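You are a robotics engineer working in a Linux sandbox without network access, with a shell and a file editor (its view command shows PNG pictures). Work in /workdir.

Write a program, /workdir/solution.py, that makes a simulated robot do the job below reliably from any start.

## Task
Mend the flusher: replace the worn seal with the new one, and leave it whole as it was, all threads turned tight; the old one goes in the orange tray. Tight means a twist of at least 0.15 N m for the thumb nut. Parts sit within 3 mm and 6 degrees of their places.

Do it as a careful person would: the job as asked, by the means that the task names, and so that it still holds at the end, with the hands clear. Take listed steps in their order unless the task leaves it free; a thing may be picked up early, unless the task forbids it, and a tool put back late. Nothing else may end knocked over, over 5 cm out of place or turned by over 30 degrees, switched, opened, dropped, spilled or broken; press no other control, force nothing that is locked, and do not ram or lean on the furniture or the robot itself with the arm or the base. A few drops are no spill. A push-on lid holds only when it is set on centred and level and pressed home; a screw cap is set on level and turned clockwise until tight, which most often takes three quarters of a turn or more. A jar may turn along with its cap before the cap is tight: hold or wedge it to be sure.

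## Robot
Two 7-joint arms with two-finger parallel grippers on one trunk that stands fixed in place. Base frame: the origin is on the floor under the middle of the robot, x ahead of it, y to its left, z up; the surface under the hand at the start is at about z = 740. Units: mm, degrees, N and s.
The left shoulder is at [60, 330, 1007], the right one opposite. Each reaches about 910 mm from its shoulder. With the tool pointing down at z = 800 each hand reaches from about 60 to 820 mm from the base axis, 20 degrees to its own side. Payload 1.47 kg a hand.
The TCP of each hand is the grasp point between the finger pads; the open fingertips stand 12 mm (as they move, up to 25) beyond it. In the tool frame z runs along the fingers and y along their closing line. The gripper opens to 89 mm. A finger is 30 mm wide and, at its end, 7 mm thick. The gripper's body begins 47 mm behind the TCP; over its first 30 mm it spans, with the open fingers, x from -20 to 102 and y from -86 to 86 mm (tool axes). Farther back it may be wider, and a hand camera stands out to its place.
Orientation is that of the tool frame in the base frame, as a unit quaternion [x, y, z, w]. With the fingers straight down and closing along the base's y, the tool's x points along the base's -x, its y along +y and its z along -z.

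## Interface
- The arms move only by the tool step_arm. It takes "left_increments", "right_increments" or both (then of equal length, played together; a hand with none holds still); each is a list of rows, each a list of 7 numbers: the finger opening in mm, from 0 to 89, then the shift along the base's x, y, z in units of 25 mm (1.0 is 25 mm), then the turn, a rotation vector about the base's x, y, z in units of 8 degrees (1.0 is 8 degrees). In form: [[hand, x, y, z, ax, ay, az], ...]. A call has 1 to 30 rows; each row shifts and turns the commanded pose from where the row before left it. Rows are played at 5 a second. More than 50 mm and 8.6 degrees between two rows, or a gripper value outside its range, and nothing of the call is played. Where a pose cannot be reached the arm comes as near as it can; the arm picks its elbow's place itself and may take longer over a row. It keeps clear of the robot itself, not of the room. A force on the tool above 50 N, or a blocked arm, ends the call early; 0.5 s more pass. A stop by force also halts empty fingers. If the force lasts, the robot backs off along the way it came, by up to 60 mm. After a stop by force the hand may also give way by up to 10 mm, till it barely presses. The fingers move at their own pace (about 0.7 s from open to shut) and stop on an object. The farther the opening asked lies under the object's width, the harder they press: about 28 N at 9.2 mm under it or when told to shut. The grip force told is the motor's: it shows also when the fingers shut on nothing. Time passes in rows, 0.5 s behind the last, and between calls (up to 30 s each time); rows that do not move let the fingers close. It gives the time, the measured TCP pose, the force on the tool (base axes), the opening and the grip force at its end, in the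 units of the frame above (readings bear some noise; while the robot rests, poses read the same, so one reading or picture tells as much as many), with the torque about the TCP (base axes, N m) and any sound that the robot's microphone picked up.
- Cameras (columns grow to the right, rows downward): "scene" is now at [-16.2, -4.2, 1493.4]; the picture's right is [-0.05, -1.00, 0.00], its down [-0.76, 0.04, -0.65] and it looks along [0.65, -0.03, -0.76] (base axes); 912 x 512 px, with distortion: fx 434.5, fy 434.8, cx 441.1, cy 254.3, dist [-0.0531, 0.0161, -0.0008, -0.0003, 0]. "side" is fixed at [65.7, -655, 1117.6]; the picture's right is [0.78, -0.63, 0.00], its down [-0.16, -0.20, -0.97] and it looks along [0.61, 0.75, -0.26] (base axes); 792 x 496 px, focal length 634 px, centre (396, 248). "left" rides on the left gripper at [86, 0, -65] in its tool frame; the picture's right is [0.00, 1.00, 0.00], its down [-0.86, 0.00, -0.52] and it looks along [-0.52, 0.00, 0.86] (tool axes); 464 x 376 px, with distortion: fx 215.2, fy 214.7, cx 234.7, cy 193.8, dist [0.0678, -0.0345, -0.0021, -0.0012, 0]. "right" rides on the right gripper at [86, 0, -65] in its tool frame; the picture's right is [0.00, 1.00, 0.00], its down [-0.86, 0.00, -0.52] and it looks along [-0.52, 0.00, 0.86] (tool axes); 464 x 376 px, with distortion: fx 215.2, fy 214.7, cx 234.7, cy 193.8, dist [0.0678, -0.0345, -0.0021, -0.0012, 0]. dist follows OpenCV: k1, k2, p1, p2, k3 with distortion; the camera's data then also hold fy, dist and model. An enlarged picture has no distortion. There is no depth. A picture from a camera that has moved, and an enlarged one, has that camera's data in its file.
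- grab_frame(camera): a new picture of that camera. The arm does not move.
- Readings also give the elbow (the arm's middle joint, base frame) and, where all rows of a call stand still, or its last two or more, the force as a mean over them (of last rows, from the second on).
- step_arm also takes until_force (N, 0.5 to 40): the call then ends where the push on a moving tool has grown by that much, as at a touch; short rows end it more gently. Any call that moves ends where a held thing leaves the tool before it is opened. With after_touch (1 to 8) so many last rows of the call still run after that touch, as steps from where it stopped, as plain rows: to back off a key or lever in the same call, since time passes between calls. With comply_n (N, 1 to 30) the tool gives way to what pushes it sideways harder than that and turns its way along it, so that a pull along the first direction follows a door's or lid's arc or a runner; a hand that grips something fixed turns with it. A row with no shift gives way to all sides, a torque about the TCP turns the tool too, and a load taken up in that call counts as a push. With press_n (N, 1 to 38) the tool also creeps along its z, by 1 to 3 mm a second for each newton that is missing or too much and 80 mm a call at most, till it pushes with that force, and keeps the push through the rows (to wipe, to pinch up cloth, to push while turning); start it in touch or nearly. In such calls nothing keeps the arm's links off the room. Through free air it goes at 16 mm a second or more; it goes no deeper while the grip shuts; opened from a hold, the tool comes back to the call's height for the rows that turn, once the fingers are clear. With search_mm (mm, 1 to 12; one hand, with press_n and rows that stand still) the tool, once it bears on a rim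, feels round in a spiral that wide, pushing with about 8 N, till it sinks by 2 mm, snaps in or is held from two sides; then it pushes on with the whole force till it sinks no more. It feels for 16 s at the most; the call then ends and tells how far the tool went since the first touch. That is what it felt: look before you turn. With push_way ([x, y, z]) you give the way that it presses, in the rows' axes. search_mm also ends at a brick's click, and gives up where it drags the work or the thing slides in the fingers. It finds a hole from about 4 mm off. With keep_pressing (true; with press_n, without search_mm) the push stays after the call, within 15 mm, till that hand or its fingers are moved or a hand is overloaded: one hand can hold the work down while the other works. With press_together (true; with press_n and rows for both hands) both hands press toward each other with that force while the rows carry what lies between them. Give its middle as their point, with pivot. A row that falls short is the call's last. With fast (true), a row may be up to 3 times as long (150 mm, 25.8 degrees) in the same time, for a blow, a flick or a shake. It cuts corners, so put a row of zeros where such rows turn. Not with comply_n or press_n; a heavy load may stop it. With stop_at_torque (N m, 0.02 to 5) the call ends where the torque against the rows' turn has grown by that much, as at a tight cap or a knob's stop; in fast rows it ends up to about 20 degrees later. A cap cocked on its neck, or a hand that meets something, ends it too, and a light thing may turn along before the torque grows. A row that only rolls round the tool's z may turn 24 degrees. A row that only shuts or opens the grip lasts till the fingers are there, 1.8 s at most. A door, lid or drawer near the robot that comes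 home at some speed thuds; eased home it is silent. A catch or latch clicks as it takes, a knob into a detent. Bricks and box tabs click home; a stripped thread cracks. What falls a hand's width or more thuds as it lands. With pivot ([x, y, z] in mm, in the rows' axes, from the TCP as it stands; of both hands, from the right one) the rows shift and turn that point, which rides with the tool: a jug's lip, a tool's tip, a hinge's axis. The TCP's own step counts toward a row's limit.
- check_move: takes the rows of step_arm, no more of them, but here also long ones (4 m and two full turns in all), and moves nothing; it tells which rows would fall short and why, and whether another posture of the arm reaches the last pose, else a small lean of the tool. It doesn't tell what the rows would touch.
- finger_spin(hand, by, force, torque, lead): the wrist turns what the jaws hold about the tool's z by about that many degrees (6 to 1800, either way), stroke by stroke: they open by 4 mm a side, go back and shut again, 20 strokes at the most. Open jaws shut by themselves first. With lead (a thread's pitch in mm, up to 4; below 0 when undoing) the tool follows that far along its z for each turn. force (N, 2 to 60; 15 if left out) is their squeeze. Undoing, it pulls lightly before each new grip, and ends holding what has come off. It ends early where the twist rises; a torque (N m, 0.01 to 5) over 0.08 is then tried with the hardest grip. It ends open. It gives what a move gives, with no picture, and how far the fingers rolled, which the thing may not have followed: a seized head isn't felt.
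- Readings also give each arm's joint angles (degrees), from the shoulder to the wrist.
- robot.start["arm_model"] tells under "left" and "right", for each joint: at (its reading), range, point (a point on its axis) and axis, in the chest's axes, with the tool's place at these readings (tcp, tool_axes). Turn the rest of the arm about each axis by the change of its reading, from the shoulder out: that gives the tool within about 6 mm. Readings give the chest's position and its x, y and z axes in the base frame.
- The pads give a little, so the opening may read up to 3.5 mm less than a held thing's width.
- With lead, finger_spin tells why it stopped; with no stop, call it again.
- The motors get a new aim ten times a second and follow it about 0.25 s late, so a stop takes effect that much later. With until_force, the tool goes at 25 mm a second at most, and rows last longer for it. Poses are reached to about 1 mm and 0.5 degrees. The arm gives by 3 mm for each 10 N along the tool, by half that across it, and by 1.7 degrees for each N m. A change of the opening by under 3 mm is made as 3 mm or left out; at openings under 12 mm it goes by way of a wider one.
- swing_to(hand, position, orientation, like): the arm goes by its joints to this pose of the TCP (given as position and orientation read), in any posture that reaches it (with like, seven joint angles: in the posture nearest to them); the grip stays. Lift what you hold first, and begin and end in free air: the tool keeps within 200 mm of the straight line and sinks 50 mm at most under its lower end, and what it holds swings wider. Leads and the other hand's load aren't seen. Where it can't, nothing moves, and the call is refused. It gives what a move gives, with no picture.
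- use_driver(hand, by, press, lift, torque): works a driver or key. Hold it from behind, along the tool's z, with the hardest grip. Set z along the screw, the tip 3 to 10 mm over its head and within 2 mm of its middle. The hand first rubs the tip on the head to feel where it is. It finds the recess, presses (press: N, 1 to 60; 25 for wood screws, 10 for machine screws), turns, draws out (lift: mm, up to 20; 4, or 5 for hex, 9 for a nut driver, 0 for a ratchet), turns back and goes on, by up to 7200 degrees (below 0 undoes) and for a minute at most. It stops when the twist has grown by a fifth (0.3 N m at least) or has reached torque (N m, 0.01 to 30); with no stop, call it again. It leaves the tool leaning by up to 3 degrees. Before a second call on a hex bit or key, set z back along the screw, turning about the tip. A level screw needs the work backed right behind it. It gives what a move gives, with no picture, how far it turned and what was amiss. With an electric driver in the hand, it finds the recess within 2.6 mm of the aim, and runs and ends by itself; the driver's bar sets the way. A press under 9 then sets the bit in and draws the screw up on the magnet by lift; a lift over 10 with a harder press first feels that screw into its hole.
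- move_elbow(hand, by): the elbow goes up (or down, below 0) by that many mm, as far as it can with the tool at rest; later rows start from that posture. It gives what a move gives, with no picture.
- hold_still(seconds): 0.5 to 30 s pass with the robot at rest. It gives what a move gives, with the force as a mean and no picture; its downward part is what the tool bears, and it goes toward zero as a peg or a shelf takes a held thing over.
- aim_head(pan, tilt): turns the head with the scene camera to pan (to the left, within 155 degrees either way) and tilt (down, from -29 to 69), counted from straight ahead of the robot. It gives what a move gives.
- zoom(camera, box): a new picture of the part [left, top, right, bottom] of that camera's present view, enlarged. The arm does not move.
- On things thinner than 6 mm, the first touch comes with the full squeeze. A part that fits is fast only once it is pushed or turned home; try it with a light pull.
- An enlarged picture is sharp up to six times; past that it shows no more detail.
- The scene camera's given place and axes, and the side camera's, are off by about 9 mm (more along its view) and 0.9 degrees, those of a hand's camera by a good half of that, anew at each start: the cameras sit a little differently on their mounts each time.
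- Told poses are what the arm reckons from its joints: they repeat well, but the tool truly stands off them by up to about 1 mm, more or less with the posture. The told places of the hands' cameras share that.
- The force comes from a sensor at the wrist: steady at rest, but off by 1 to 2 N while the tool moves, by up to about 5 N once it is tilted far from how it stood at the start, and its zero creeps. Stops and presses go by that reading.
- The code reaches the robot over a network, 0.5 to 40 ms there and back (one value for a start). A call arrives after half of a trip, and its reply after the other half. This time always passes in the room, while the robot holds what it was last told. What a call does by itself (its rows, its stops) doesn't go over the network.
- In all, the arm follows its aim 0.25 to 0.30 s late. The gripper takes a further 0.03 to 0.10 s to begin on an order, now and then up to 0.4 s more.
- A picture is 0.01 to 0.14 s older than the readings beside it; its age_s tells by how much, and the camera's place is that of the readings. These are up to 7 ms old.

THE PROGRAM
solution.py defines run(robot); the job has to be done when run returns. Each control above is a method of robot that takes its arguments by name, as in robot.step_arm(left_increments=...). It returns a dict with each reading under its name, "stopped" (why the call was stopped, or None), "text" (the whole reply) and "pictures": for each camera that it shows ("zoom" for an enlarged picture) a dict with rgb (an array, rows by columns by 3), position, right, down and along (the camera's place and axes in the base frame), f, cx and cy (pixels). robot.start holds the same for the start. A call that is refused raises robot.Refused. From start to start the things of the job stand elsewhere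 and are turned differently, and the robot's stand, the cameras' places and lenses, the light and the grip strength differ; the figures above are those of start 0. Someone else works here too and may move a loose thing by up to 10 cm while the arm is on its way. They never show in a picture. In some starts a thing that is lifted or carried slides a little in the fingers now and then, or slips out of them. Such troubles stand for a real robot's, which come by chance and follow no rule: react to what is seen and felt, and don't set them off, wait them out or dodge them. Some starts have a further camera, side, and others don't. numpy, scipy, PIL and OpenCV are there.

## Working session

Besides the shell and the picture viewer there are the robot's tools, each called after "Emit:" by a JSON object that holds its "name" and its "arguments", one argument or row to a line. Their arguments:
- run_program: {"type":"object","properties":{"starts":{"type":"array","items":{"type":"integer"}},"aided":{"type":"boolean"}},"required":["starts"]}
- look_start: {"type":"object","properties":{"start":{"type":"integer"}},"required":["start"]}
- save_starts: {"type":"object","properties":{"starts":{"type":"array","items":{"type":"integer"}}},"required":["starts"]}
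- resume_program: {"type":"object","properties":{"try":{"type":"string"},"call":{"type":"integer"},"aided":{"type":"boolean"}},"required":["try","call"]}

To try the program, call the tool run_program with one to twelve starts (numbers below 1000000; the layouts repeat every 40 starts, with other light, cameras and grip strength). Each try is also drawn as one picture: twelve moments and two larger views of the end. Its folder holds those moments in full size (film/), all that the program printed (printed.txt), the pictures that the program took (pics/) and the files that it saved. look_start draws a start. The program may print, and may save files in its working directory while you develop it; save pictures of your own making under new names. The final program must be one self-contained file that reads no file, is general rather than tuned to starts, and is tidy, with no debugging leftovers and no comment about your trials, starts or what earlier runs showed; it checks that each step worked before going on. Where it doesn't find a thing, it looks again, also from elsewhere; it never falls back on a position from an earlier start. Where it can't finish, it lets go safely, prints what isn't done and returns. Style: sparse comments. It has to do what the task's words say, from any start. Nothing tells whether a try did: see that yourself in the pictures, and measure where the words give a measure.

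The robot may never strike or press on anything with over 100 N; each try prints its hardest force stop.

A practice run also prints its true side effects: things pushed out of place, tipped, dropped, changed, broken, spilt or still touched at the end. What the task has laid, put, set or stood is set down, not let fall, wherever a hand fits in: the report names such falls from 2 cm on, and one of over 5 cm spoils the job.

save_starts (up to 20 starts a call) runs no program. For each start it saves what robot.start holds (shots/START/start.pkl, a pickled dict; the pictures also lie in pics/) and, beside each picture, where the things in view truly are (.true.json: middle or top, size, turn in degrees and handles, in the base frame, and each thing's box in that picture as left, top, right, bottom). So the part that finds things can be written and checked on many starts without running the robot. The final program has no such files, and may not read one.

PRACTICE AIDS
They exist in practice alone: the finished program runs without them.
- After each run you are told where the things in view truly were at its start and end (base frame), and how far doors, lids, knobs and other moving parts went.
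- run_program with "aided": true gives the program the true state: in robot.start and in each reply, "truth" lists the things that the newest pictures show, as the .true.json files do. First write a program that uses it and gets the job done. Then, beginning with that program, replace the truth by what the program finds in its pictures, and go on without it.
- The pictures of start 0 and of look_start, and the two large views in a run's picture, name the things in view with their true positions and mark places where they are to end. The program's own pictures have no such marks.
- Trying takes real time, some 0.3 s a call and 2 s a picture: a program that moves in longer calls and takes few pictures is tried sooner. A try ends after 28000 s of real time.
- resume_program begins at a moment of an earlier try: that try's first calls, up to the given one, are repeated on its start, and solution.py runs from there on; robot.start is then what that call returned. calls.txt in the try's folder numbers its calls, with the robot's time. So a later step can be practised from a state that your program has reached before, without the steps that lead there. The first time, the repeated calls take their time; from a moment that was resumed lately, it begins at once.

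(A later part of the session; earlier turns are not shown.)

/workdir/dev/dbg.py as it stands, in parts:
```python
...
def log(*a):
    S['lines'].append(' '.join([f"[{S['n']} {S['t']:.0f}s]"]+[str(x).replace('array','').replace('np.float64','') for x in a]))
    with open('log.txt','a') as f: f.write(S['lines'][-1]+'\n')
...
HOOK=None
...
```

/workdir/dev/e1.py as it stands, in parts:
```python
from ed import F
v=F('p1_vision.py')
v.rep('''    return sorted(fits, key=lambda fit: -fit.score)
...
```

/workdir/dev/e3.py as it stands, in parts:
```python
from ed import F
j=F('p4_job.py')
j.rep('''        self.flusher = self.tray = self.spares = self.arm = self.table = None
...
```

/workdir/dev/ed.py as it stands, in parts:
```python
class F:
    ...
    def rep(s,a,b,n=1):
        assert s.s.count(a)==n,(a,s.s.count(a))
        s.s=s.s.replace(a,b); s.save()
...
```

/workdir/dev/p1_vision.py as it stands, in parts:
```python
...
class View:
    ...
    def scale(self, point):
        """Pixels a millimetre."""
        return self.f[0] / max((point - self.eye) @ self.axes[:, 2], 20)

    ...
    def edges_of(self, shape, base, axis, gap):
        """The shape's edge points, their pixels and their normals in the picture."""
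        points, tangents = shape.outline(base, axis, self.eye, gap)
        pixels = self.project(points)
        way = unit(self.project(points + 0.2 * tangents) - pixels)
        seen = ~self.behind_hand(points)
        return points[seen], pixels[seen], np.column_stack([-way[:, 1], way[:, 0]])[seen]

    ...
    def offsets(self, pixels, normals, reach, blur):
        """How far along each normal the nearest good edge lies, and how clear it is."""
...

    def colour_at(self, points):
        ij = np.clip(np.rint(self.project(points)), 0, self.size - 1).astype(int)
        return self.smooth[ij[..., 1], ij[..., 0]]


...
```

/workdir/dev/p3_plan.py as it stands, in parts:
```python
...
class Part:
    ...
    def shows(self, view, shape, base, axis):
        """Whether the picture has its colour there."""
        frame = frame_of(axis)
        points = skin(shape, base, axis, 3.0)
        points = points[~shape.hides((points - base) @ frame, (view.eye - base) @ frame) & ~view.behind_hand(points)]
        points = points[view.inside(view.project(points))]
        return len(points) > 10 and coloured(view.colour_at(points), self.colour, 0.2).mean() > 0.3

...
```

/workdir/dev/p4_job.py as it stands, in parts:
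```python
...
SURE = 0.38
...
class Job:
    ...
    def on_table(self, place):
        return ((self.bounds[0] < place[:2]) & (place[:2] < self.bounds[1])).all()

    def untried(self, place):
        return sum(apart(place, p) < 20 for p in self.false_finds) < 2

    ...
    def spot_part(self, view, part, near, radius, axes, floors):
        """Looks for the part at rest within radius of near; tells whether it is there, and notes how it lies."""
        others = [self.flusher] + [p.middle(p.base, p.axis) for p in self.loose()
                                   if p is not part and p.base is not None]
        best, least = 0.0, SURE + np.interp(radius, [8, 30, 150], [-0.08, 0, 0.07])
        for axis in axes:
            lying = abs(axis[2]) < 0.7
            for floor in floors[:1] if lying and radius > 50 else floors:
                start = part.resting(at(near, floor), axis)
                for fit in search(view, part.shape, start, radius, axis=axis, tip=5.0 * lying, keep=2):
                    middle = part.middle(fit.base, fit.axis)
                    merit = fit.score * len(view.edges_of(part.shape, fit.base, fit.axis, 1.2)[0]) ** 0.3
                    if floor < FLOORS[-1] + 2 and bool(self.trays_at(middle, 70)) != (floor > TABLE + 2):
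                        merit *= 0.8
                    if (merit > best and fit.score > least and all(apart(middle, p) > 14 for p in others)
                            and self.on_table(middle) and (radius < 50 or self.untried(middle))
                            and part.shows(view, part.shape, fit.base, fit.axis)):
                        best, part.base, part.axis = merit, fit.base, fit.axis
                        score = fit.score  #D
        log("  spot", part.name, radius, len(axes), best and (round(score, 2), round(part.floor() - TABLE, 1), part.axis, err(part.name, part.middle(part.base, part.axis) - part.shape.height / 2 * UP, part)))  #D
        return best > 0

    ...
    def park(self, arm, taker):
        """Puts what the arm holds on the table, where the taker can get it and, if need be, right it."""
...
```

```bash
cd /workdir/dev; cat ed.py; cat > e4.py <<'EOF'
from ed import *
f=F('p1_vision.py')
f.rep('''    def colour_at(self, points):''','''    def worst_edges(self, shape, base, axis):
        """How well those of the shape's edges show that run in the direction in which they show least."""
        _, pixels, normals = self.edges_of(shape, base, axis, 1.2)
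        zoom = max(1.0, 0.2 * self.scale(base))
        miss, clear = self.offsets(pixels, normals, 1.5 * zoom, np.clip(0.4 * self.scale(base), 1, 2))
        ways = np.radians(np.arange(0, 180, 15))
        weights = (normals @ [np.cos(ways), np.sin(ways)]) ** 4
        return float(((clear * np.exp(-(miss / zoom / 1.3) ** 2)) @ weights / weights.sum(0)).min())

    def colour_at(self, points):''')
f=F('p4_job.py')
f.rep('''        best, least = 0.0, SURE + np.interp(radius, [8, 30, 150], [-0.08, 0, 0.07])
''','''        wide = radius > 50
        best, least = 0.0, SURE + np.interp(radius, [8, 30, 150], [-0.08, 0, 0.07])
''')
f.rep('''            for floor in floors[:1] if lying and radius > 50 else floors:''','''            for floor in floors[:1] if lying and wide else floors:''')
f.rep('''axis=axis, tip=5.0 * lying, keep=2):''','''axis=axis, tip=5.0 * lying, keep=4 if wide else 2):''')
f.rep('''                            and self.on_table(middle) and (radius < 50 or self.untried(middle))
                            and part.shows(view, part.shape, fit.base, fit.axis)):''','''                            and self.on_table(middle) and (not wide or self.untried(middle))
                            and part.shows(view, part.shape, fit.base, fit.axis)
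                            and view.worst_edges(part.shape, fit.base, fit.axis) > (0.3 if wide else 0.12)):''')
EOF
PYTHONPATH=. python3 e4.py; grep -n "worst_edges\|wide" p1_vision.py p4_job.py; cat off.py; cat build.py; cat dbg.py
```

```text
class F:
    def __init__(s,name): s.name='/workdir/dev/'+name; s.s=open(s.name).read()
    def rep(s,a,b,n=1):
        assert s.s.count(a)==n,(a,s.s.count(a))
        s.s=s.s.replace(a,b); s.save()
    def block(s,start,end,new):
        i=s.s.index(start); j=s.s.index(end,i+1) if end else len(s.s)
        s.s=s.s[:i]+new+s.s[j:]; s.save()
    def save(s): open(s.name,'w').write(s.s)
p1_vision.py:234:    def worst_edges(self, shape, base, axis):
p4_job.py:300:        wide = radius > 50
p4_job.py:304:            for floor in floors[:1] if lying and wide else floors:
p4_job.py:306:                for fit in search(view, part.shape, start, radius, axis=axis, tip=5.0 * lying, keep=4 if wide else 2):
p4_job.py:312:                            and self.on_table(middle) and (not wide or self.untried(middle))
p4_job.py:314:                            and view.worst_edges(part.shape, fit.base, fit.axis) > (0.3 if wide else 0.12)):
p4_job.py:583:    def free_spots(self, arms, wide):
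p4_job.py:588:        cost -= 2 * np.minimum(gaps, 200 if wide else 90)
p4_job.py:591:            cost += 3 * np.abs(away - np.clip(away, *((455, 500) if wide else (330, 600))))
import pickle,sys
sys.path.insert(0,'/workdir/dev')
def states(run):
    base=pickle.load(open(f'/workdir/runs/{run}/base.pkl','rb')); ds=[]
    with open(f'/workdir/runs/{run}/states.pkl','rb') as f:
        while True:
            try: ds.append(pickle.load(f))
            except EOFError: return base,ds
def job_at(run,n=None):
    import p4_job,dbg
    dbg.log=p4_job.log=lambda *a:print(*a)
    p4_job.keep=lambda *a,**k:None
    base,ds=states(run); d=ds[-1] if n is None else [d for d in ds if d['n']==n][0]
    class R: start=base['start']
    job=p4_job.Job(R); dbg.load_state(job,base,d,vars(p4_job)); return job
"""build.py [final] | build.py resume RUN CALL [code]"""
import sys,re,pickle,zlib,base64
final='final' in sys.argv
out=[]
for f in ('p1_vision','p2_arm','p3_plan','p4_job'):
    for l in open(f'/workdir/dev/{f}.py').read().split('\n'):
        if re.match(r'from (p\d_\w+|dbg) import',l): continue
        if final and l.rstrip().endswith('#D'): continue
        out.append(l)
s='\n'.join(out)
s=re.sub(r'\n{4,}','\n\n\n',s)
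if not final:
    dbg=open('/workdir/dev/dbg.py').read()
    if 'resume' in sys.argv:
        from off import states
        items=[]
        for run,calls in zip(sys.argv[2].split('+'),sys.argv[3].split('+')):
            base,ds=states(run)
            items+=[(base,[d for d in ds if d['n']==int(c)][0],sys.argv[4] if len(sys.argv)>4 else '') for c in calls.split(',')]
        blob=base64.b64encode(zlib.compress(pickle.dumps(items))).decode()
        dbg=dbg.replace('RESUME=None',f'import pickle,zlib,base64\nRESUME=pickle.loads(zlib.decompress(base64.b64decode("{blob}")))')
    if 'hook' in sys.argv: dbg=dbg.replace('HOOK=None','HOOK='+repr(sys.argv[2].split(',')))
    s=s.replace('UP = np.array',dbg+'\nUP = np.array',1)
open('/workdir/solution.py','w').write(s.rstrip()+'\n')
compile(s,'solution.py','exec')
print(len(s.split('\n')),'lines')
import numpy as np, time
np.set_printoptions(precision=1,suppress=True,linewidth=250)
S={'t':0,'truth':{},'n':0,'t0':time.time(),'lines':[]}
def log(*a):
    S['lines'].append(' '.join([f"[{S['n']} {S['t']:.0f}s]"]+[str(x).replace('array','').replace('np.float64','') for x in a]))
    with open('log.txt','a') as f: f.write(S['lines'][-1]+'\n')
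def err(name,p,part=None):
    t=S['truth'].get(name)
    if t is None: return f'at {np.round(p,1)}'
    c=np.array(t.get('centre',t.get('top')),float)
    if part is not None: c[2]-=part.shape.height/2
    d=np.array(p)-c
    return f"err {np.round(d if part is not None else d[:2],1)}"+(f" tilt {t['tilt']}" if t.get('tilt') else '')
class Spy:
    def __init__(s,r):
        global RESUME
        if isinstance(RESUME,list): RESUME=min(RESUME,key=lambda x:sum(np.linalg.norm(a['told'][0]-r.start[k+'_position'])+abs(a['width']-r.start[k+'_gripper_width']) for k,a in x[1]['arms'].items()))
        s.r=r; s.start=RESUME[0]['start'] if RESUME else r.start; s.Refused=r.Refused; s.note(r.start)
    def note(s,r):
        S['t']=r.get('time_s',S['t'])
        for t in r.get('truth',[]) or []: S['truth'][t['name']]=t
    def __getattr__(s,n):
        f=getattr(s.r,n)
        def g(**k):
            r=f(**k); S['n']+=1; s.note(r)
            if n=='check_move':
                if 'short' in r['text']: log('      # CHECK',r['text'][:170])
                return r
            extra=[l for l in r['text'].split('\n') if l.strip() and not l.startswith(('left_','right_','chest','head','time_s','stopped')) and 'allow a turn' not in l]
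            if n not in('zoom','grab_frame','aim_head'):
                h=k.get('hand') or ('left' if 'left_increments' in k else 'right')
                odd=r.get('stopped') and 'until_force' not in k
                if extra or odd or n not in('step_arm','hold_still'):
                    log('      #',n,{a:b for a,b in k.items() if not isinstance(b,list)},'|',r.get('stopped'),extra,r[h+'_position'],r[h+'_gripper_width'],np.round(r[h+'_joint angles']))
                with open('trace.txt','a') as fh:
                    rows=k.get(h+'_increments') or [[0]*7]
                    fh.write(f"{S['n']} {S['t']} {n} {h} n{len(rows)} g{rows[0][0]:.0f} d{np.round(np.sum(rows,0)[1:4]*25,1)} p{r[h+'_position']} F{r[h+'_ft_force']} T{r[h+'_wrist_torque']} w{r[h+'_gripper_width']} j{np.round(r[h+'_joint angles'])} {r.get('stopped')} {extra}\n")
            return r
        return g

def keep(kind,view,**k):
    import pickle
    S['k']=S.get('k',0)+1
    d=dict(kind=kind,n=S['n'],rgb=view.rgb.astype(np.uint8),eye=view.eye,axes=view.axes,f=view.f,c=view.c,dist=view.dist,fingers=view.fingers,load=view.load and ([tuple(d) for d in view.load[0].drums],*view.load[1:]),**k)
    with open('views.pkl','ab') as f: pickle.dump(d,f)

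RESUME=None
HOOK=None
def plain(job):
    P=('base','axis','last_seen','rests','offset','checked','fast','strayed')
    return dict(n=S['n'],job={k:getattr(job,k) for k in('flusher','tray','spares','bad_spots','false_finds')},arm=job.arm and job.arm.side,stack=[p.name for p in job.stack],
        parts={p.name:{k:getattr(p,k) for k in P} for p in job.parts},
        arms={a.side:dict(aim=tuple(a.aim),told=tuple(a.told),opening=a.opening,width=a.width,mount=a.mount,calibrated=a.calibrated,part=a.part and a.part.name,hold=a.hold and tuple(a.hold)) for a in job.arms})
def save_state(job):
    import pickle
    if job.arm and not S.get('saved'):
        S['saved']=1
        st=dict(job.robot.start); st.pop('truth',None)
        st['pictures']={k:dict(v,rgb=np.zeros_like(v['rgb'])) for k,v in st['pictures'].items() if k in('left','right')}
        pickle.dump(dict(start=st,table=job.table,leaflet=job.leaflet),open('base.pkl','wb'))
    with open('states.pkl','ab') as f: pickle.dump(plain(job),f)
    log('STEP',[p.name for p in job.stack[-1:]],[a.part.name for a in job.arms if a.part])
    if HOOK and not S.get('hooked') and job.arm and not job.stack and job.discarded() and not any(a.part for a in job.arms):
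        S['hooked']=1; arm=job.arm
        for p in [getattr(job,n) for n in HOOK]:
            log('HOOK flips',p.name)
            try:
                p.base,p.axis=p.turned_over(p.base,p.axis); p.strayed=False
                for _ in range(8):
                    if arm.part: job.park(arm,arm)
                    elif lean(p.axis)<20: break
                    else: job.pick(p,[arm])
            except Trouble as t:
                log('HOOK trouble',t); p.strayed=True
                if arm.part: raise
                job.withdraw(arm)
        for p in [getattr(job,n) for n in HOOK]:
            if p.base is not None: p.lose(p.base)
        log('HOOK done')
        raise Lost('test')
def load_state(job,base,d,G):
    by={p.name:p for p in job.parts}
    job.note_places(d['job']['flusher'],d['job']['spares'],d['job']['tray'],base['table'],None); job.leaflet=base['leaflet']
    job.__dict__.update(d['job']); job.stack=[by[n] for n in d['stack']]
    for n,v in d['parts'].items(): by[n].__dict__.update(v)
    for a in job.arms:
        v=d['arms'][a.side]; a.__dict__.update(v)
        a.aim,a.told=G['Pose'](*v['aim']),G['Pose'](*v['told']); a.part=by.get(v['part']); a.hold=v['hold'] and G['Hold'](*v['hold'])
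        if a.side==d['arm']: job.arm=a
def restore(job,G):
    if RESUME:
        base,d,code=RESUME
        load_state(job,base,d,G); S['n']=d['n']
        r=job.robot.hold_still(seconds=0.5)
        for a in job.arms: a.read(r)
        try: exec(code,dict(G,job=job,arm=job.arm,robot=job.robot))
        except G['Trouble'] as t: log('induced',t)
```

```bash
cd /workdir/dev; cat dry.py | head -120; (time python3 dry.py "list(range(120,160))") > dry_a.txt 2>&1; tail -50 dry_a.txt | cut -c1-200
```

```text
"""Planning-only simulation with perfect perception and random mishaps."""
import sys,pickle,time,traceback
import p4_job,dbg,p2_arm,p3_plan
from p4_job import *
np.set_printoptions(precision=0,suppress=True,linewidth=200)
L=pickle.load(open('layouts.pkl','rb')); REAL=pickle.load(open('real.pkl','rb'))
class Refused(Exception): pass
def simulate(s,seed=0,mishaps=0.0,verbose=False):
    lay=L[s%40]; rng=np.random.default_rng(seed*100+s); notes=[]; say=(lambda *a:print('   ',*a)) if verbose else (lambda *a:None)
    def note(*a): notes.append(' '.join(map(str,a))); say(*a)
    p3_plan.log=lambda *a:None; p4_job.log=lambda *a: note(*a) if a[0]=='TROUBLE' else None
    p4_job.save_state=lambda job:None; p4_job.keep=lambda *a,**k:None; p4_job.print=lambda *a:None
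    class R: start=lay['start']
    R.Refused=Refused
    true={}; stats=dict(moves=0,length=0.0,low=99,picks=0)
    def drop(arm):
        part=arm.part; b=arm.held()[0]
        for _ in range(200):
            spot=at(b+rng.normal(0,35,3),TABLE); axes=part.tumbles(); axis=UP if not axes or rng.random()<0.4 else axes[rng.integers(len(axes))]*(rng.choice([1,-1]) if part.chamfer else 1) if rng.random()<0.7 else -UP
            base=part.resting(spot,axis)
            if cKDTree(np.vstack(job.things())).query(skin(part.shape,base,axis))[0].min()>7 and spot[0]>310: break
        else: return
        true[part]=(base,axis); arm.width=0; note('drop',part.name,base,np.round(axis*10))
    class A(Arm):
        def play(self,goal,step,**o):
            n=np.linalg.norm(goal.place-self.aim.place); stats['moves']+=1; stats['length']+=n
            if self.skeleton(goal)[2]<0: note('UNREACHABLE',goal.place)
            fell=self.part and n>60 and apart(goal.place,self.aim.place)>30 and rng.random()<mishaps
            if fell: self.told=between(self.aim,goal,rng.random()); drop(self)
            self.aim=self.told=goal; self.stopped=''
            self.check_hold(); return True
        def feel(self,goal,force=4,step=5):
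            if self.part and apart(self.held()[0],job.flusher)>20:
                floor=TABLE+4*(apart(self.held()[0],job.tray)<50)
                z=skin(self.part.shape,goal.place+goal.axes@self.hold.base,goal.axes@self.hold.axis)[:,2].min()
                if z<floor-0.5: self.play(raised(goal,floor-z),1); return False
            if self.part and apart(self.held()[0],job.flusher)<20:
                z=(goal.place+goal.axes@self.hold.base)[2]-TABLE-self.part.home-THREAD*(self.part is job.nut)
                if z<-0.5: self.play(raised(goal,-z),1); return False
            return self.play(goal,step)
        def grip(self,opening): self.opening=self.width=float(np.clip(opening,0,89))
        def let_go(self,opening):
            if self.part: 
                b,a=self.held(); true[self.part]=(b,a if abs(a[2])<0.9 else UP*np.sign(a[2]))
            Arm.let_go(self,opening)
        def lift_elbow(self): pass
        def can_follow(self,path): return path is not None
        def swing(self,goal): self.aim=self.told=goal; self.joints=np.array(self.easy_posture(goal)); self.fell_short=False
        def look(self,points=None): return 'view'
    p4_job.Arm=A
    class J(Job):
        def survey(self):
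            for arm in self.arms: arm.swing(self.aside(arm))
            places=grid(np.arange(290,1100,20.0),np.arange(-700,700,20.0),[TABLE]); edge=np.minimum(places[:,0]-280,700-np.abs(places[:,1]))
            table,board=REAL.get(s,((places,edge),lay['board']))
            self.note_places(lay['flusher'],lay['seal'],lay['tray'],table,board)
            true[self.new]=(lay['seal'],UP)
        def calibrate(self,arm,shape,guess,axis=UP):
            top=skin(shape,guess,axis)[:,2].max(); n=0
            for swing,height in((0,80),(50,35),(-50,35),(0,35),(25,60)):
                pose=self.vantage(arm,at(guess,top+height),swing)
                if pose is not None and n<4: self.travel(arm,pose); n+=1
            if n>=3: arm.calibrated=True
            else: note('poor calibration',n)
            if arm is not self.arm: note('second arm')
            return guess
        def close_on(self,arm,part,base,axis=UP):
            part.checked=True; arm.width=part.width; arm.opening=part.width-12; arm.part,arm.hold=part,part.held_at(arm.told,base,axis); stats['picks']+=1
            say('grip',arm.side,part.name,base,'tilt',round(tilt_of(UP@arm.told.axes)),'swing',round((heading_of(arm.told)-arm.heading(base)+180)%360-180))
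        def sight_flusher(self,arm): return 'view'
        def sight_rod(self,arm): pass
        def feel_floor(self,arm,pose,part): self.reach_down(arm,pose,part)
        def on_rod(self,view,part): return self.flusher+part.home*UP if part not in true or apart(true[part][0],self.flusher)<10 else None
        def sight_hold(self,arm): return False
        def sight_part(self,arm,part):
            b,a=true[part]
            if apart(b,part.base)>30: part.lose(part.base); raise Lost('moved '+part.name)
            part.base,part.axis=b,a
        def spot_part(self,view,part,near,radius,axes,floors):
            if apart(true[part][0],near)<radius: part.base,part.axis=true[part]; return True
        def unscrew(self,pose): self.close_on(self.arm,self.nut,self.flusher+self.nut.home*UP)
        def press_cap(self): self.cap.fast=True
        def tighten(self): self.over_part(self.arm,self.nut); self.nut.fast=True
        def set_down(self,arm,place):
            part=arm.part; Job.set_down(self,arm,place); say('down',arm.side,part.name,place,np.round(part.axis*10))
            if part is not self.worn and rng.random()<mishaps/2:
                for _ in range(50):
                    b=true[part][0]+at(rng.uniform(-70,70,2),0)
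                    if cKDTree(np.vstack(self.things([part]))).query(skin(part.shape,b,true[part][1]))[0].min()>10 and b[0]>310:
                        true[part]=(b,true[part][1]); note('shifted',part.name,b); break
    job=J(R); p4_job.tray_in=lambda *a:(job.tray,True)
    t0=time.time(); end='ok'
    try: job.work()
    except Trouble as t:
        end='FAIL '+str(t)
        if verbose=='job': return job
    except Exception: end='CRASH '+traceback.format_exc()
    try: job.finish()
    except Exception: end+=' CRASH '+traceback.format_exc()
    return f"{s}/{seed} {end} picks {stats['picks']} len {stats['length']/1000:.0f} cpu {time.time()-t0:.0f} {[n for n in notes if not n.startswith(('TROUBLE','second'))][-3:] if end!='ok' or not mishaps else [n for n in notes if n.startswith(('TROUBLE','UNREACH','poor')) and 'left the' not in n and 'moved' not in n]}"
if __name__=='__main__':
    from multiprocessing import Pool
    starts=eval(sys.argv[1]); mis=float(sys.argv[2]) if len(sys.argv)>2 else 0; seed=eval(sys.argv[3]) if len(sys.argv)>3 else 0
    if isinstance(starts,int): print(simulate(starts,seed,mis,True))
    else:
        with Pool(2) as p:
            for r in p.starmap(simulate,[(s,k,mis) for s in starts for k in ([seed] if isinstance(seed,int) else seed)],1): print(r[:520])
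120/0 ok picks 12 len 11 cpu 2 []
121/0 ok picks 12 len 11 cpu 3 []
122/0 ok picks 12 len 10 cpu 3 []
123/0 ok picks 12 len 12 cpu 2 []
124/0 ok picks 12 len 10 cpu 2 []
125/0 ok picks 12 len 10 cpu 2 []
126/0 ok picks 12 len 12 cpu 2 []
127/0 ok picks 12 len 11 cpu 2 []
128/0 ok picks 12 len 11 cpu 2 []
129/0 ok picks 12 len 11 cpu 3 []
130/0 ok picks 12 len 14 cpu 3 []
131/0 ok picks 12 len 10 cpu 3 []
132/0 ok picks 12 len 13 cpu 2 []
133/0 ok picks 12 len 14 cpu 2 []
134/0 ok picks 12 len 11 cpu 3 []
135/0 ok picks 12 len 11 cpu 2 []
136/0 ok picks 12 len 11 cpu 2 []
137/0 ok picks 12 len 11 cpu 2 []
138/0 ok picks 12 len 10 cpu 2 []
139/0 ok picks 12 len 10 cpu 2 []
140/0 ok picks 12 len 11 cpu 3 []
141/0 ok picks 12 len 11 cpu 3 []
142/0 ok picks 12 len 11 cpu 2 []
143/0 ok picks 12 len 12 cpu 2 []
144/0 ok picks 12 len 10 cpu 3 []
145/0 ok picks 12 len 11 cpu 2 []
146/0 ok picks 12 len 11 cpu 2 []
147/0 ok picks 12 len 13 cpu 2 []
148/0 ok picks 12 len 11 cpu 2 []
149/0 ok picks 12 len 11 cpu 2 []
150/0 ok picks 12 len 10 cpu 3 []
151/0 ok picks 12 len 10 cpu 2 []
152/0 ok picks 12 len 11 cpu 2 []
153/0 ok picks 12 len 13 cpu 2 []
154/0 ok picks 12 len 15 cpu 3 []
155/0 ok picks 12 len 15 cpu 2 []
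156/0 ok picks 12 len 11 cpu 2 []
157/0 ok picks 12 len 12 cpu 2 []
158/0 ok picks 12 len 14 cpu 3 []
159/0 ok picks 12 len 11 cpu 2 []

real	0m45.541s
user	1m29.790s
sys	0m0.326s
```

```bash
cd /workdir/dev; cat > e5.py <<'EOF'
from ed import *
f=F('dbg.py')
f.rep('''        for p in [getattr(job,n) for n in HOOK]:
            log('HOOK flips',p.name)''','''        for n in HOOK:
            p=getattr(job,n.strip('_'))
            log('HOOK flips',p.name)''')
f.rep('''                    if arm.part: job.park(arm,arm)
''','''                    if arm.part:
                        job.park(arm,arm)
                        if n.endswith('_'): break
''')
f.rep('''        for p in [getattr(job,n) for n in HOOK]:
            if p.base''','''        for p in [getattr(job,n.strip('_')) for n in HOOK]:
            if p.base''')
EOF
PYTHONPATH=. python3 e5.py; python3 build.py hook nut_,float
```

```text
1826 lines
```

Emit:
{"name": "run_program", "arguments": {
  "starts": [323,330,333,326,327,328],
  "aided": true
}}

```text
start 323: the program ran to its end; ended at 1287 s after 642 calls; force stops 0; side effects: none; picture: runs/055_start323/film.png
truly, at the start (base frame, mm): valve seat middle [493.0, -13.0, 813.0], turned -128.0 degrees; new seal middle [712.0, 362.0, 757.0], turned -103.0 degrees; valve cage middle [493.0, -13.0, 816.0], turned -128.0 degrees; thumb nut middle [493.0, -13.0, 864.0], turned -128.0 degrees; rod cap middle [493.0, -13.0, 884.0], turned -128.0 degrees; worn seal middle [493.0, -13.0, 793.0], turned -128.0 degrees; orange tray top [718.0, -264.0, 744.0], turned -111.0 degrees
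truly, at the end (base frame, mm): valve seat middle [493.0, -13.0, 813.0], turned -133.0 degrees; new seal middle [493.0, -13.0, 793.0], turned -150.0 degrees; valve cage middle [493.0, -12.0, 816.0], turned -133.0 degrees; thumb nut middle [493.0, -13.0, 864.0], turned -130.0 degrees; rod cap middle [493.0, -13.0, 884.0], turned -111.0 degrees; worn seal middle [719.0, -261.0, 747.0], turned -159.0 degrees; orange tray top [719.0, -264.0, 744.0], turned -111.0 degrees
Trying again: test.
Trying again: the thumb nut isn't where it was.
The thumb nut is tight at 0.30 N m.

start 330: the program ran to its end; ended at 660 s after 316 calls; force stops 0; side effects: none; picture: runs/055_start330/film.png
truly, at the start (base frame, mm): valve seat middle [699.0, -96.0, 813.0], turned 108.0 degrees; new seal middle [742.0, -518.0, 757.0], turned 88.0 degrees; valve cage middle [699.0, -96.0, 816.0], turned 108.0 degrees; thumb nut middle [699.0, -96.0, 864.0], turned 108.0 degrees; rod cap middle [699.0, -96.0, 884.0], turned 108.0 degrees; worn seal middle [699.0, -96.0, 793.0], turned 108.0 degrees; orange tray top [686.0, 121.0, 744.0], turned 100.0 degrees; flusher leaflet middle [443.0, -158.0, 873.0], turned 93.0 degrees
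truly, at the end (base frame, mm): valve seat middle [699.0, -96.0, 813.0], turned 108.0 degrees; new seal middle [742.0, -518.0, 757.0], turned 88.0 degrees; lift tube middle [552.0, -470.0, 767.0], turned 72.0 degrees; float middle [471.0, -554.0, 762.0], turned 62.0 degrees; valve cage middle [411.0, 169.0, 781.0], turned 54.0 degrees; thumb nut middle [430.0, -652.0, 746.0], turned 63.0 degrees; rod cap middle [672.0, -251.0, 749.0], turned 95.0 degrees; worn seal middle [688.0, 124.0, 747.0], turned 123.0 degrees; orange tray top [686.0, 121.0, 744.0], turned 100.0 degrees; spares tray middle [742.0, -518.0, 749.0], turned 88.0 degrees; flusher leaflet middle [443.0, -158.0, 873.0], turned 93.0 degrees
Trying again: test.
Trying again: the right arm has no clear path.
Trying again: the right arm has no clear path.
Stopped: the right arm has no clear path.
While clearing the right hand: the right arm has no clear path.
Not done: the new seal isn't in its place.
Not done: the lift tube isn't in its place.
Not done: the float isn't in its place.
Not done: the valve cage isn't in its place.
Not done: the thumb nut isn't in its place.
Not done: the rod cap isn't in its place.

start 333: the program ran to its end; ended at 1492 s after 919 calls; force stops 0; side effects: none; picture: runs/055_start333/film.png
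truly, at the start (base frame, mm): valve seat middle [656.0, -115.0, 813.0], turned 146.0 degrees; new seal middle [699.0, -523.0, 757.0], turned 97.0 degrees; valve cage middle [656.0, -115.0, 816.0], turned 146.0 degrees; thumb nut middle [656.0, -115.0, 864.0], turned 146.0 degrees; rod cap middle [656.0, -115.0, 884.0], turned 146.0 degrees; worn seal middle [656.0, -115.0, 793.0], turned 146.0 degrees; orange tray top [653.0, 106.0, 744.0], turned 81.0 degrees; flusher leaflet middle [447.0, -141.0, 873.0], turned 89.0 degrees
truly, at the end (base frame, mm): valve seat middle [656.0, -115.0, 813.0], turned 146.0 degrees; new seal middle [656.0, -115.0, 793.0], turned 179.0 degrees; valve cage middle [656.0, -116.0, 816.0], turned 145.0 degrees; thumb nut middle [407.0, -534.0, 754.0], turned 60.0 degrees; rod cap middle [651.0, -269.0, 749.0], turned 132.0 degrees; worn seal middle [657.0, 111.0, 747.0], turned 161.0 degrees; orange tray top [653.0, 106.0, 744.0], turned 81.0 degrees
truly, parts that move: green mailer right outer wall turns from 90 (shut) to 0 (open) degrees: -0 at the start, -0 to -0 on the way, -0 at the end; green mailer right inner wall turns from 90 (shut) to 0 (open) degrees: 0 at the start, 0 to 0 on the way, 0 at the end
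Trying again: the float isn't in the hand.
Trying again: the right arm didn't get where it was sent (fell short).
Trying again: the float had to be put down where it was.
Trying again: the float isn't in the hand.
Trying again: the thumb nut slides past its thread, so it is upside down.
Trying again: the right arm didn't get where it was sent (fell short).
Stopped: the right arm didn't get where it was sent (fell short).
While clearing the right hand: the thumb nut had to be put down where it was.
Not done: the thumb nut isn't in its place.
Not done: the rod cap isn't in its place.

start 326: the program ran to its end; ended at 1146 s after 584 calls; force stops 0; side effects: none; picture: runs/055_start326/film.png
truly, at the start (base frame, mm): valve seat middle [547.0, 66.0, 813.0], turned -111.0 degrees; new seal middle [738.0, 477.0, 757.0], turned -103.0 degrees; valve cage middle [547.0, 66.0, 816.0], turned -111.0 degrees; thumb nut middle [547.0, 66.0, 864.0], turned -111.0 degrees; rod cap middle [547.0, 66.0, 884.0], turned -111.0 degrees; worn seal middle [547.0, 66.0, 793.0], turned -111.0 degrees; orange tray top [771.0, -133.0, 744.0], turned -103.0 degrees
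truly, at the end (base frame, mm): valve seat middle [547.0, 67.0, 813.0], turned -111.0 degrees; new seal middle [547.0, 67.0, 793.0], turned -143.0 degrees; valve cage middle [547.0, 66.0, 816.0], turned -111.0 degrees; thumb nut middle [547.0, 67.0, 864.0], turned -159.0 degrees; rod cap middle [547.0, 67.0, 884.0], turned -108.0 degrees; worn seal middle [771.0, -132.0, 747.0], turned -131.0 degrees; orange tray top [771.0, -133.0, 744.0], turned -103.0 degrees
Trying again: test.
Trying again: the lift tube isn't in the hand.
The thumb nut is tight at 0.30 N m.

start 327: the program ran to its end; ended at 1251 s after 598 calls; force stops 0; side effects: none; picture: runs/055_start327/film.png
truly, at the start (base frame, mm): valve seat middle [692.0, 177.0, 813.0], turned -116.0 degrees; new seal middle [653.0, 378.0, 757.0], turned -91.0 degrees; valve cage middle [692.0, 177.0, 816.0], turned -116.0 degrees; thumb nut middle [692.0, 177.0, 864.0], turned -116.0 degrees; rod cap middle [692.0, 177.0, 884.0], turned -116.0 degrees; worn seal middle [692.0, 177.0, 793.0], turned -116.0 degrees; orange tray top [610.0, -221.0, 744.0], turned -117.0 degrees; spares tray middle [653.0, 378.0, 749.0], turned -91.0 degrees
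truly, at the end (base frame, mm): valve seat middle [691.0, 177.0, 813.0], turned -118.0 degrees; new seal middle [691.0, 177.0, 793.0], turned -111.0 degrees; valve cage middle [692.0, 177.0, 816.0], turned -118.0 degrees; thumb nut middle [691.0, 177.0, 864.0], turned -120.0 degrees; rod cap middle [691.0, 177.0, 884.0], turned -95.0 degrees; worn seal middle [611.0, -219.0, 747.0], turned -150.0 degrees; orange tray top [610.0, -221.0, 744.0], turned -117.0 degrees
Trying again: test.
Trying again: the left arm didn't get where it was sent (fell short).
The thumb nut is tight at 0.31 N m.

start 328: the program ran to its end; ended at 1274 s after 663 calls; force stops 0; side effects: none; picture: runs/055_start328/film.png
truly, at the start (base frame, mm): valve seat middle [718.0, 232.0, 813.0], turned -94.0 degrees; new seal middle [652.0, 396.0, 757.0], turned -68.0 degrees; valve cage middle [718.0, 232.0, 816.0], turned -94.0 degrees; thumb nut middle [718.0, 232.0, 864.0], turned -94.0 degrees; rod cap middle [718.0, 232.0, 884.0], turned -94.0 degrees; worn seal middle [718.0, 232.0, 793.0], turned -94.0 degrees; orange tray top [652.0, -124.0, 744.0], turned -111.0 degrees; spares tray middle [652.0, 396.0, 749.0], turned -68.0 degrees
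truly, at the end (base frame, mm): valve seat middle [718.0, 231.0, 813.0], turned -95.0 degrees; new seal middle [718.0, 232.0, 793.0], turned -82.0 degrees; valve cage middle [719.0, 231.0, 816.0], turned -95.0 degrees; thumb nut middle [718.0, 231.0, 864.0], turned -100.0 degrees; rod cap middle [718.0, 231.0, 884.0], turned -93.0 degrees; worn seal middle [652.0, -124.0, 747.0], turned -112.0 degrees; orange tray top [652.0, -124.0, 744.0], turned -111.0 degrees
Trying again: the lift tube isn't in the hand.
Trying again: test.
Trying again: the thumb nut isn't in the hand.
The thumb nut is tight at 0.33 N m.
```

```bash
cd /workdir/runs; tail -60 055_start330/log.txt | cut -c1-260
```

```text
[213 499s] STEP [] []
[213 499s] HOOK flips thumb nut
[222 523s]   spot thumb nut 8 1 (0.56, (0.0), ([ 0.,  0., -1.]), 'err [-0.6  0.5  0. ]')
[225 528s]   grip thumb nut 29.2 [-0.7  0.5 -0.3]
[231 540s]   hold thumb nut 0.58 [-0.8 -0.3 -0. ] | 0.59 [-0.  -0.3 -1. ] [ 3.8 -0.6 -0.1]  true err [-1.1  1.6 12.3]
[234 546s]   down thumb nut 0.2 [-0.2  0.2  0. ]
[238 550s]   spot thumb nut 8 1 (0.58, (0.0), ([ 0., -0., -1.]), 'err [-0.7  0.6  0. ]')
[238 550s] HOOK flips float
[243 565s]   spot float 8 1 (0.84, (0.0), ([ 0.,  0., -1.]), 'err [-0.9  0.3  0. ]')
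[246 570s]   grip float 43.9 [-0.3  0.2 -0.4]
[253 581s]   hold float 0.68 [-0.4 -0.6 -0. ] | 0.7 [-0.2 -0.6 -0.2] [-0.3  0.1 -0. ]  true err [-0.9  1.3 28.3]
[256 586s]   down float 0.2 [-0.6  0.4 -0.3]
[260 590s]   spot float 8 1 (0.73, (0.0), ([-0., -0., -1.]), 'err [-1.8  0.9  0. ]')
[263 594s]   spot float 8 1 (0.79, (0.0), ([-0., -0., -1.]), 'err [-0.8  0.7  0. ]')
[266 599s]   grip float 43.9 [-0.7  0.8 -0.1]
[271 610s]       # move_elbow {'hand': 'right', 'by': 300} | None ['right hand out of reach, approached as far as the arm can: row 1'] [453.4, -483.4, 798.0] 43.9 [ 145.  -33. -166.  164.    3.  -72.   -8.]
[273 611s]   hold float 0.68 [-0.2 -0.5 -0.5] | 0.76 [ 0.1 -0.6 -0.8] [-0.1  0.4  0.1]  true err [-14.5   5.6  14.7] tilt 90
[276 616s]   down float 3.0 [-0.4  0.2 -0.5]
[280 620s]   spot float 8 1 (0.71, (0.1), ([ 0.9, -0.4,  0. ]), 'err [-2.   0.4  0.2] tilt 90')
[283 622s]   spot float 8 1 (0.77, (-0.0), ([ 0.9, -0.4,  0. ]), 'err [-2.3  0.7  0.1] tilt 90')
[286 628s]   grip float 43.2 [-0.5  0.6 -0.4]
[291 631s]   hold float 0.64 [ 0.4 -0.1  0.5] | 0.66 [ 0.6 -0.1  0.3] [-0.  -0.2  0. ]  true err [-14.4   6.5  14.7] tilt 90
[294 636s]   down float 0.5 [-0.6  0.3 -0.1]
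[298 640s]   spot float 8 1 (0.81, (0.2), ([ 0.9, -0.5,  0. ]), 'err [-2.   1.1  0.2] tilt 90')
[301 642s]   spot float 8 1 (0.79, (0.0), ([ 0.9, -0.5,  0. ]), 'err [-2.   1.1  0.1] tilt 90')
[304 648s]   grip float 43.9 [-0.3  0.2 -0.5]
[309 650s]   hold float 0.65 [ 0.6 -0.2  0.6] | 0.67 [ 0.9 -0.2  0.3] [-0.1 -0.3  0.1]  true err [-13.9   7.2  13.8] tilt 90
[312 656s]   down float 0.5 [-0.4  0.4 -0.3]
[316 660s]   spot float 8 1 (0.8, (0.0), ([ 0.9, -0.5,  0. ]), 'err [-1.9  0.8  0.1] tilt 90')
[316 660s] HOOK done
[316 660s] TROUBLE test
[316 660s] STEP [] []
[316 660s] TROUBLE the right arm has no clear path
[316 660s] STEP [] []
[316 660s] TROUBLE the right arm has no clear path
[316 660s] STEP [] []
[316 660s] TROUBLE the right arm has no clear path
[316 660s] Traceback (most recent call last):
  File "solution.py", line 1819, in run
    job.work()
    ~~~~~~~~^^
  File "solution.py", line 1778, in work
    if not self.step():
           ~~~~~~~~~^^
  File "solution.py", line 1757, in step
    self.seek(missing[0])
    ~~~~~~~~~^^^^^^^^^^^^
  File "solution.py", line 1372, in seek
    for spot, view in self.overviews(near):
                      ~~~~~~~~~~~~~~^^^^^^
  File "solution.py", line 1231, in overviews
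    self.travel(arm, pose)
    ~~~~~~~~~~~^^^^^^^^^^^
  File "solution.py", line 1079, in travel
    self.give_way(arm)
    ~~~~~~~~~~~~~^^^^^
  File "solution.py", line 1105, in give_way
    raise Trouble(f"the {arm.side} arm has no clear path")
<run_path>.Trouble: the right arm has no clear path
```

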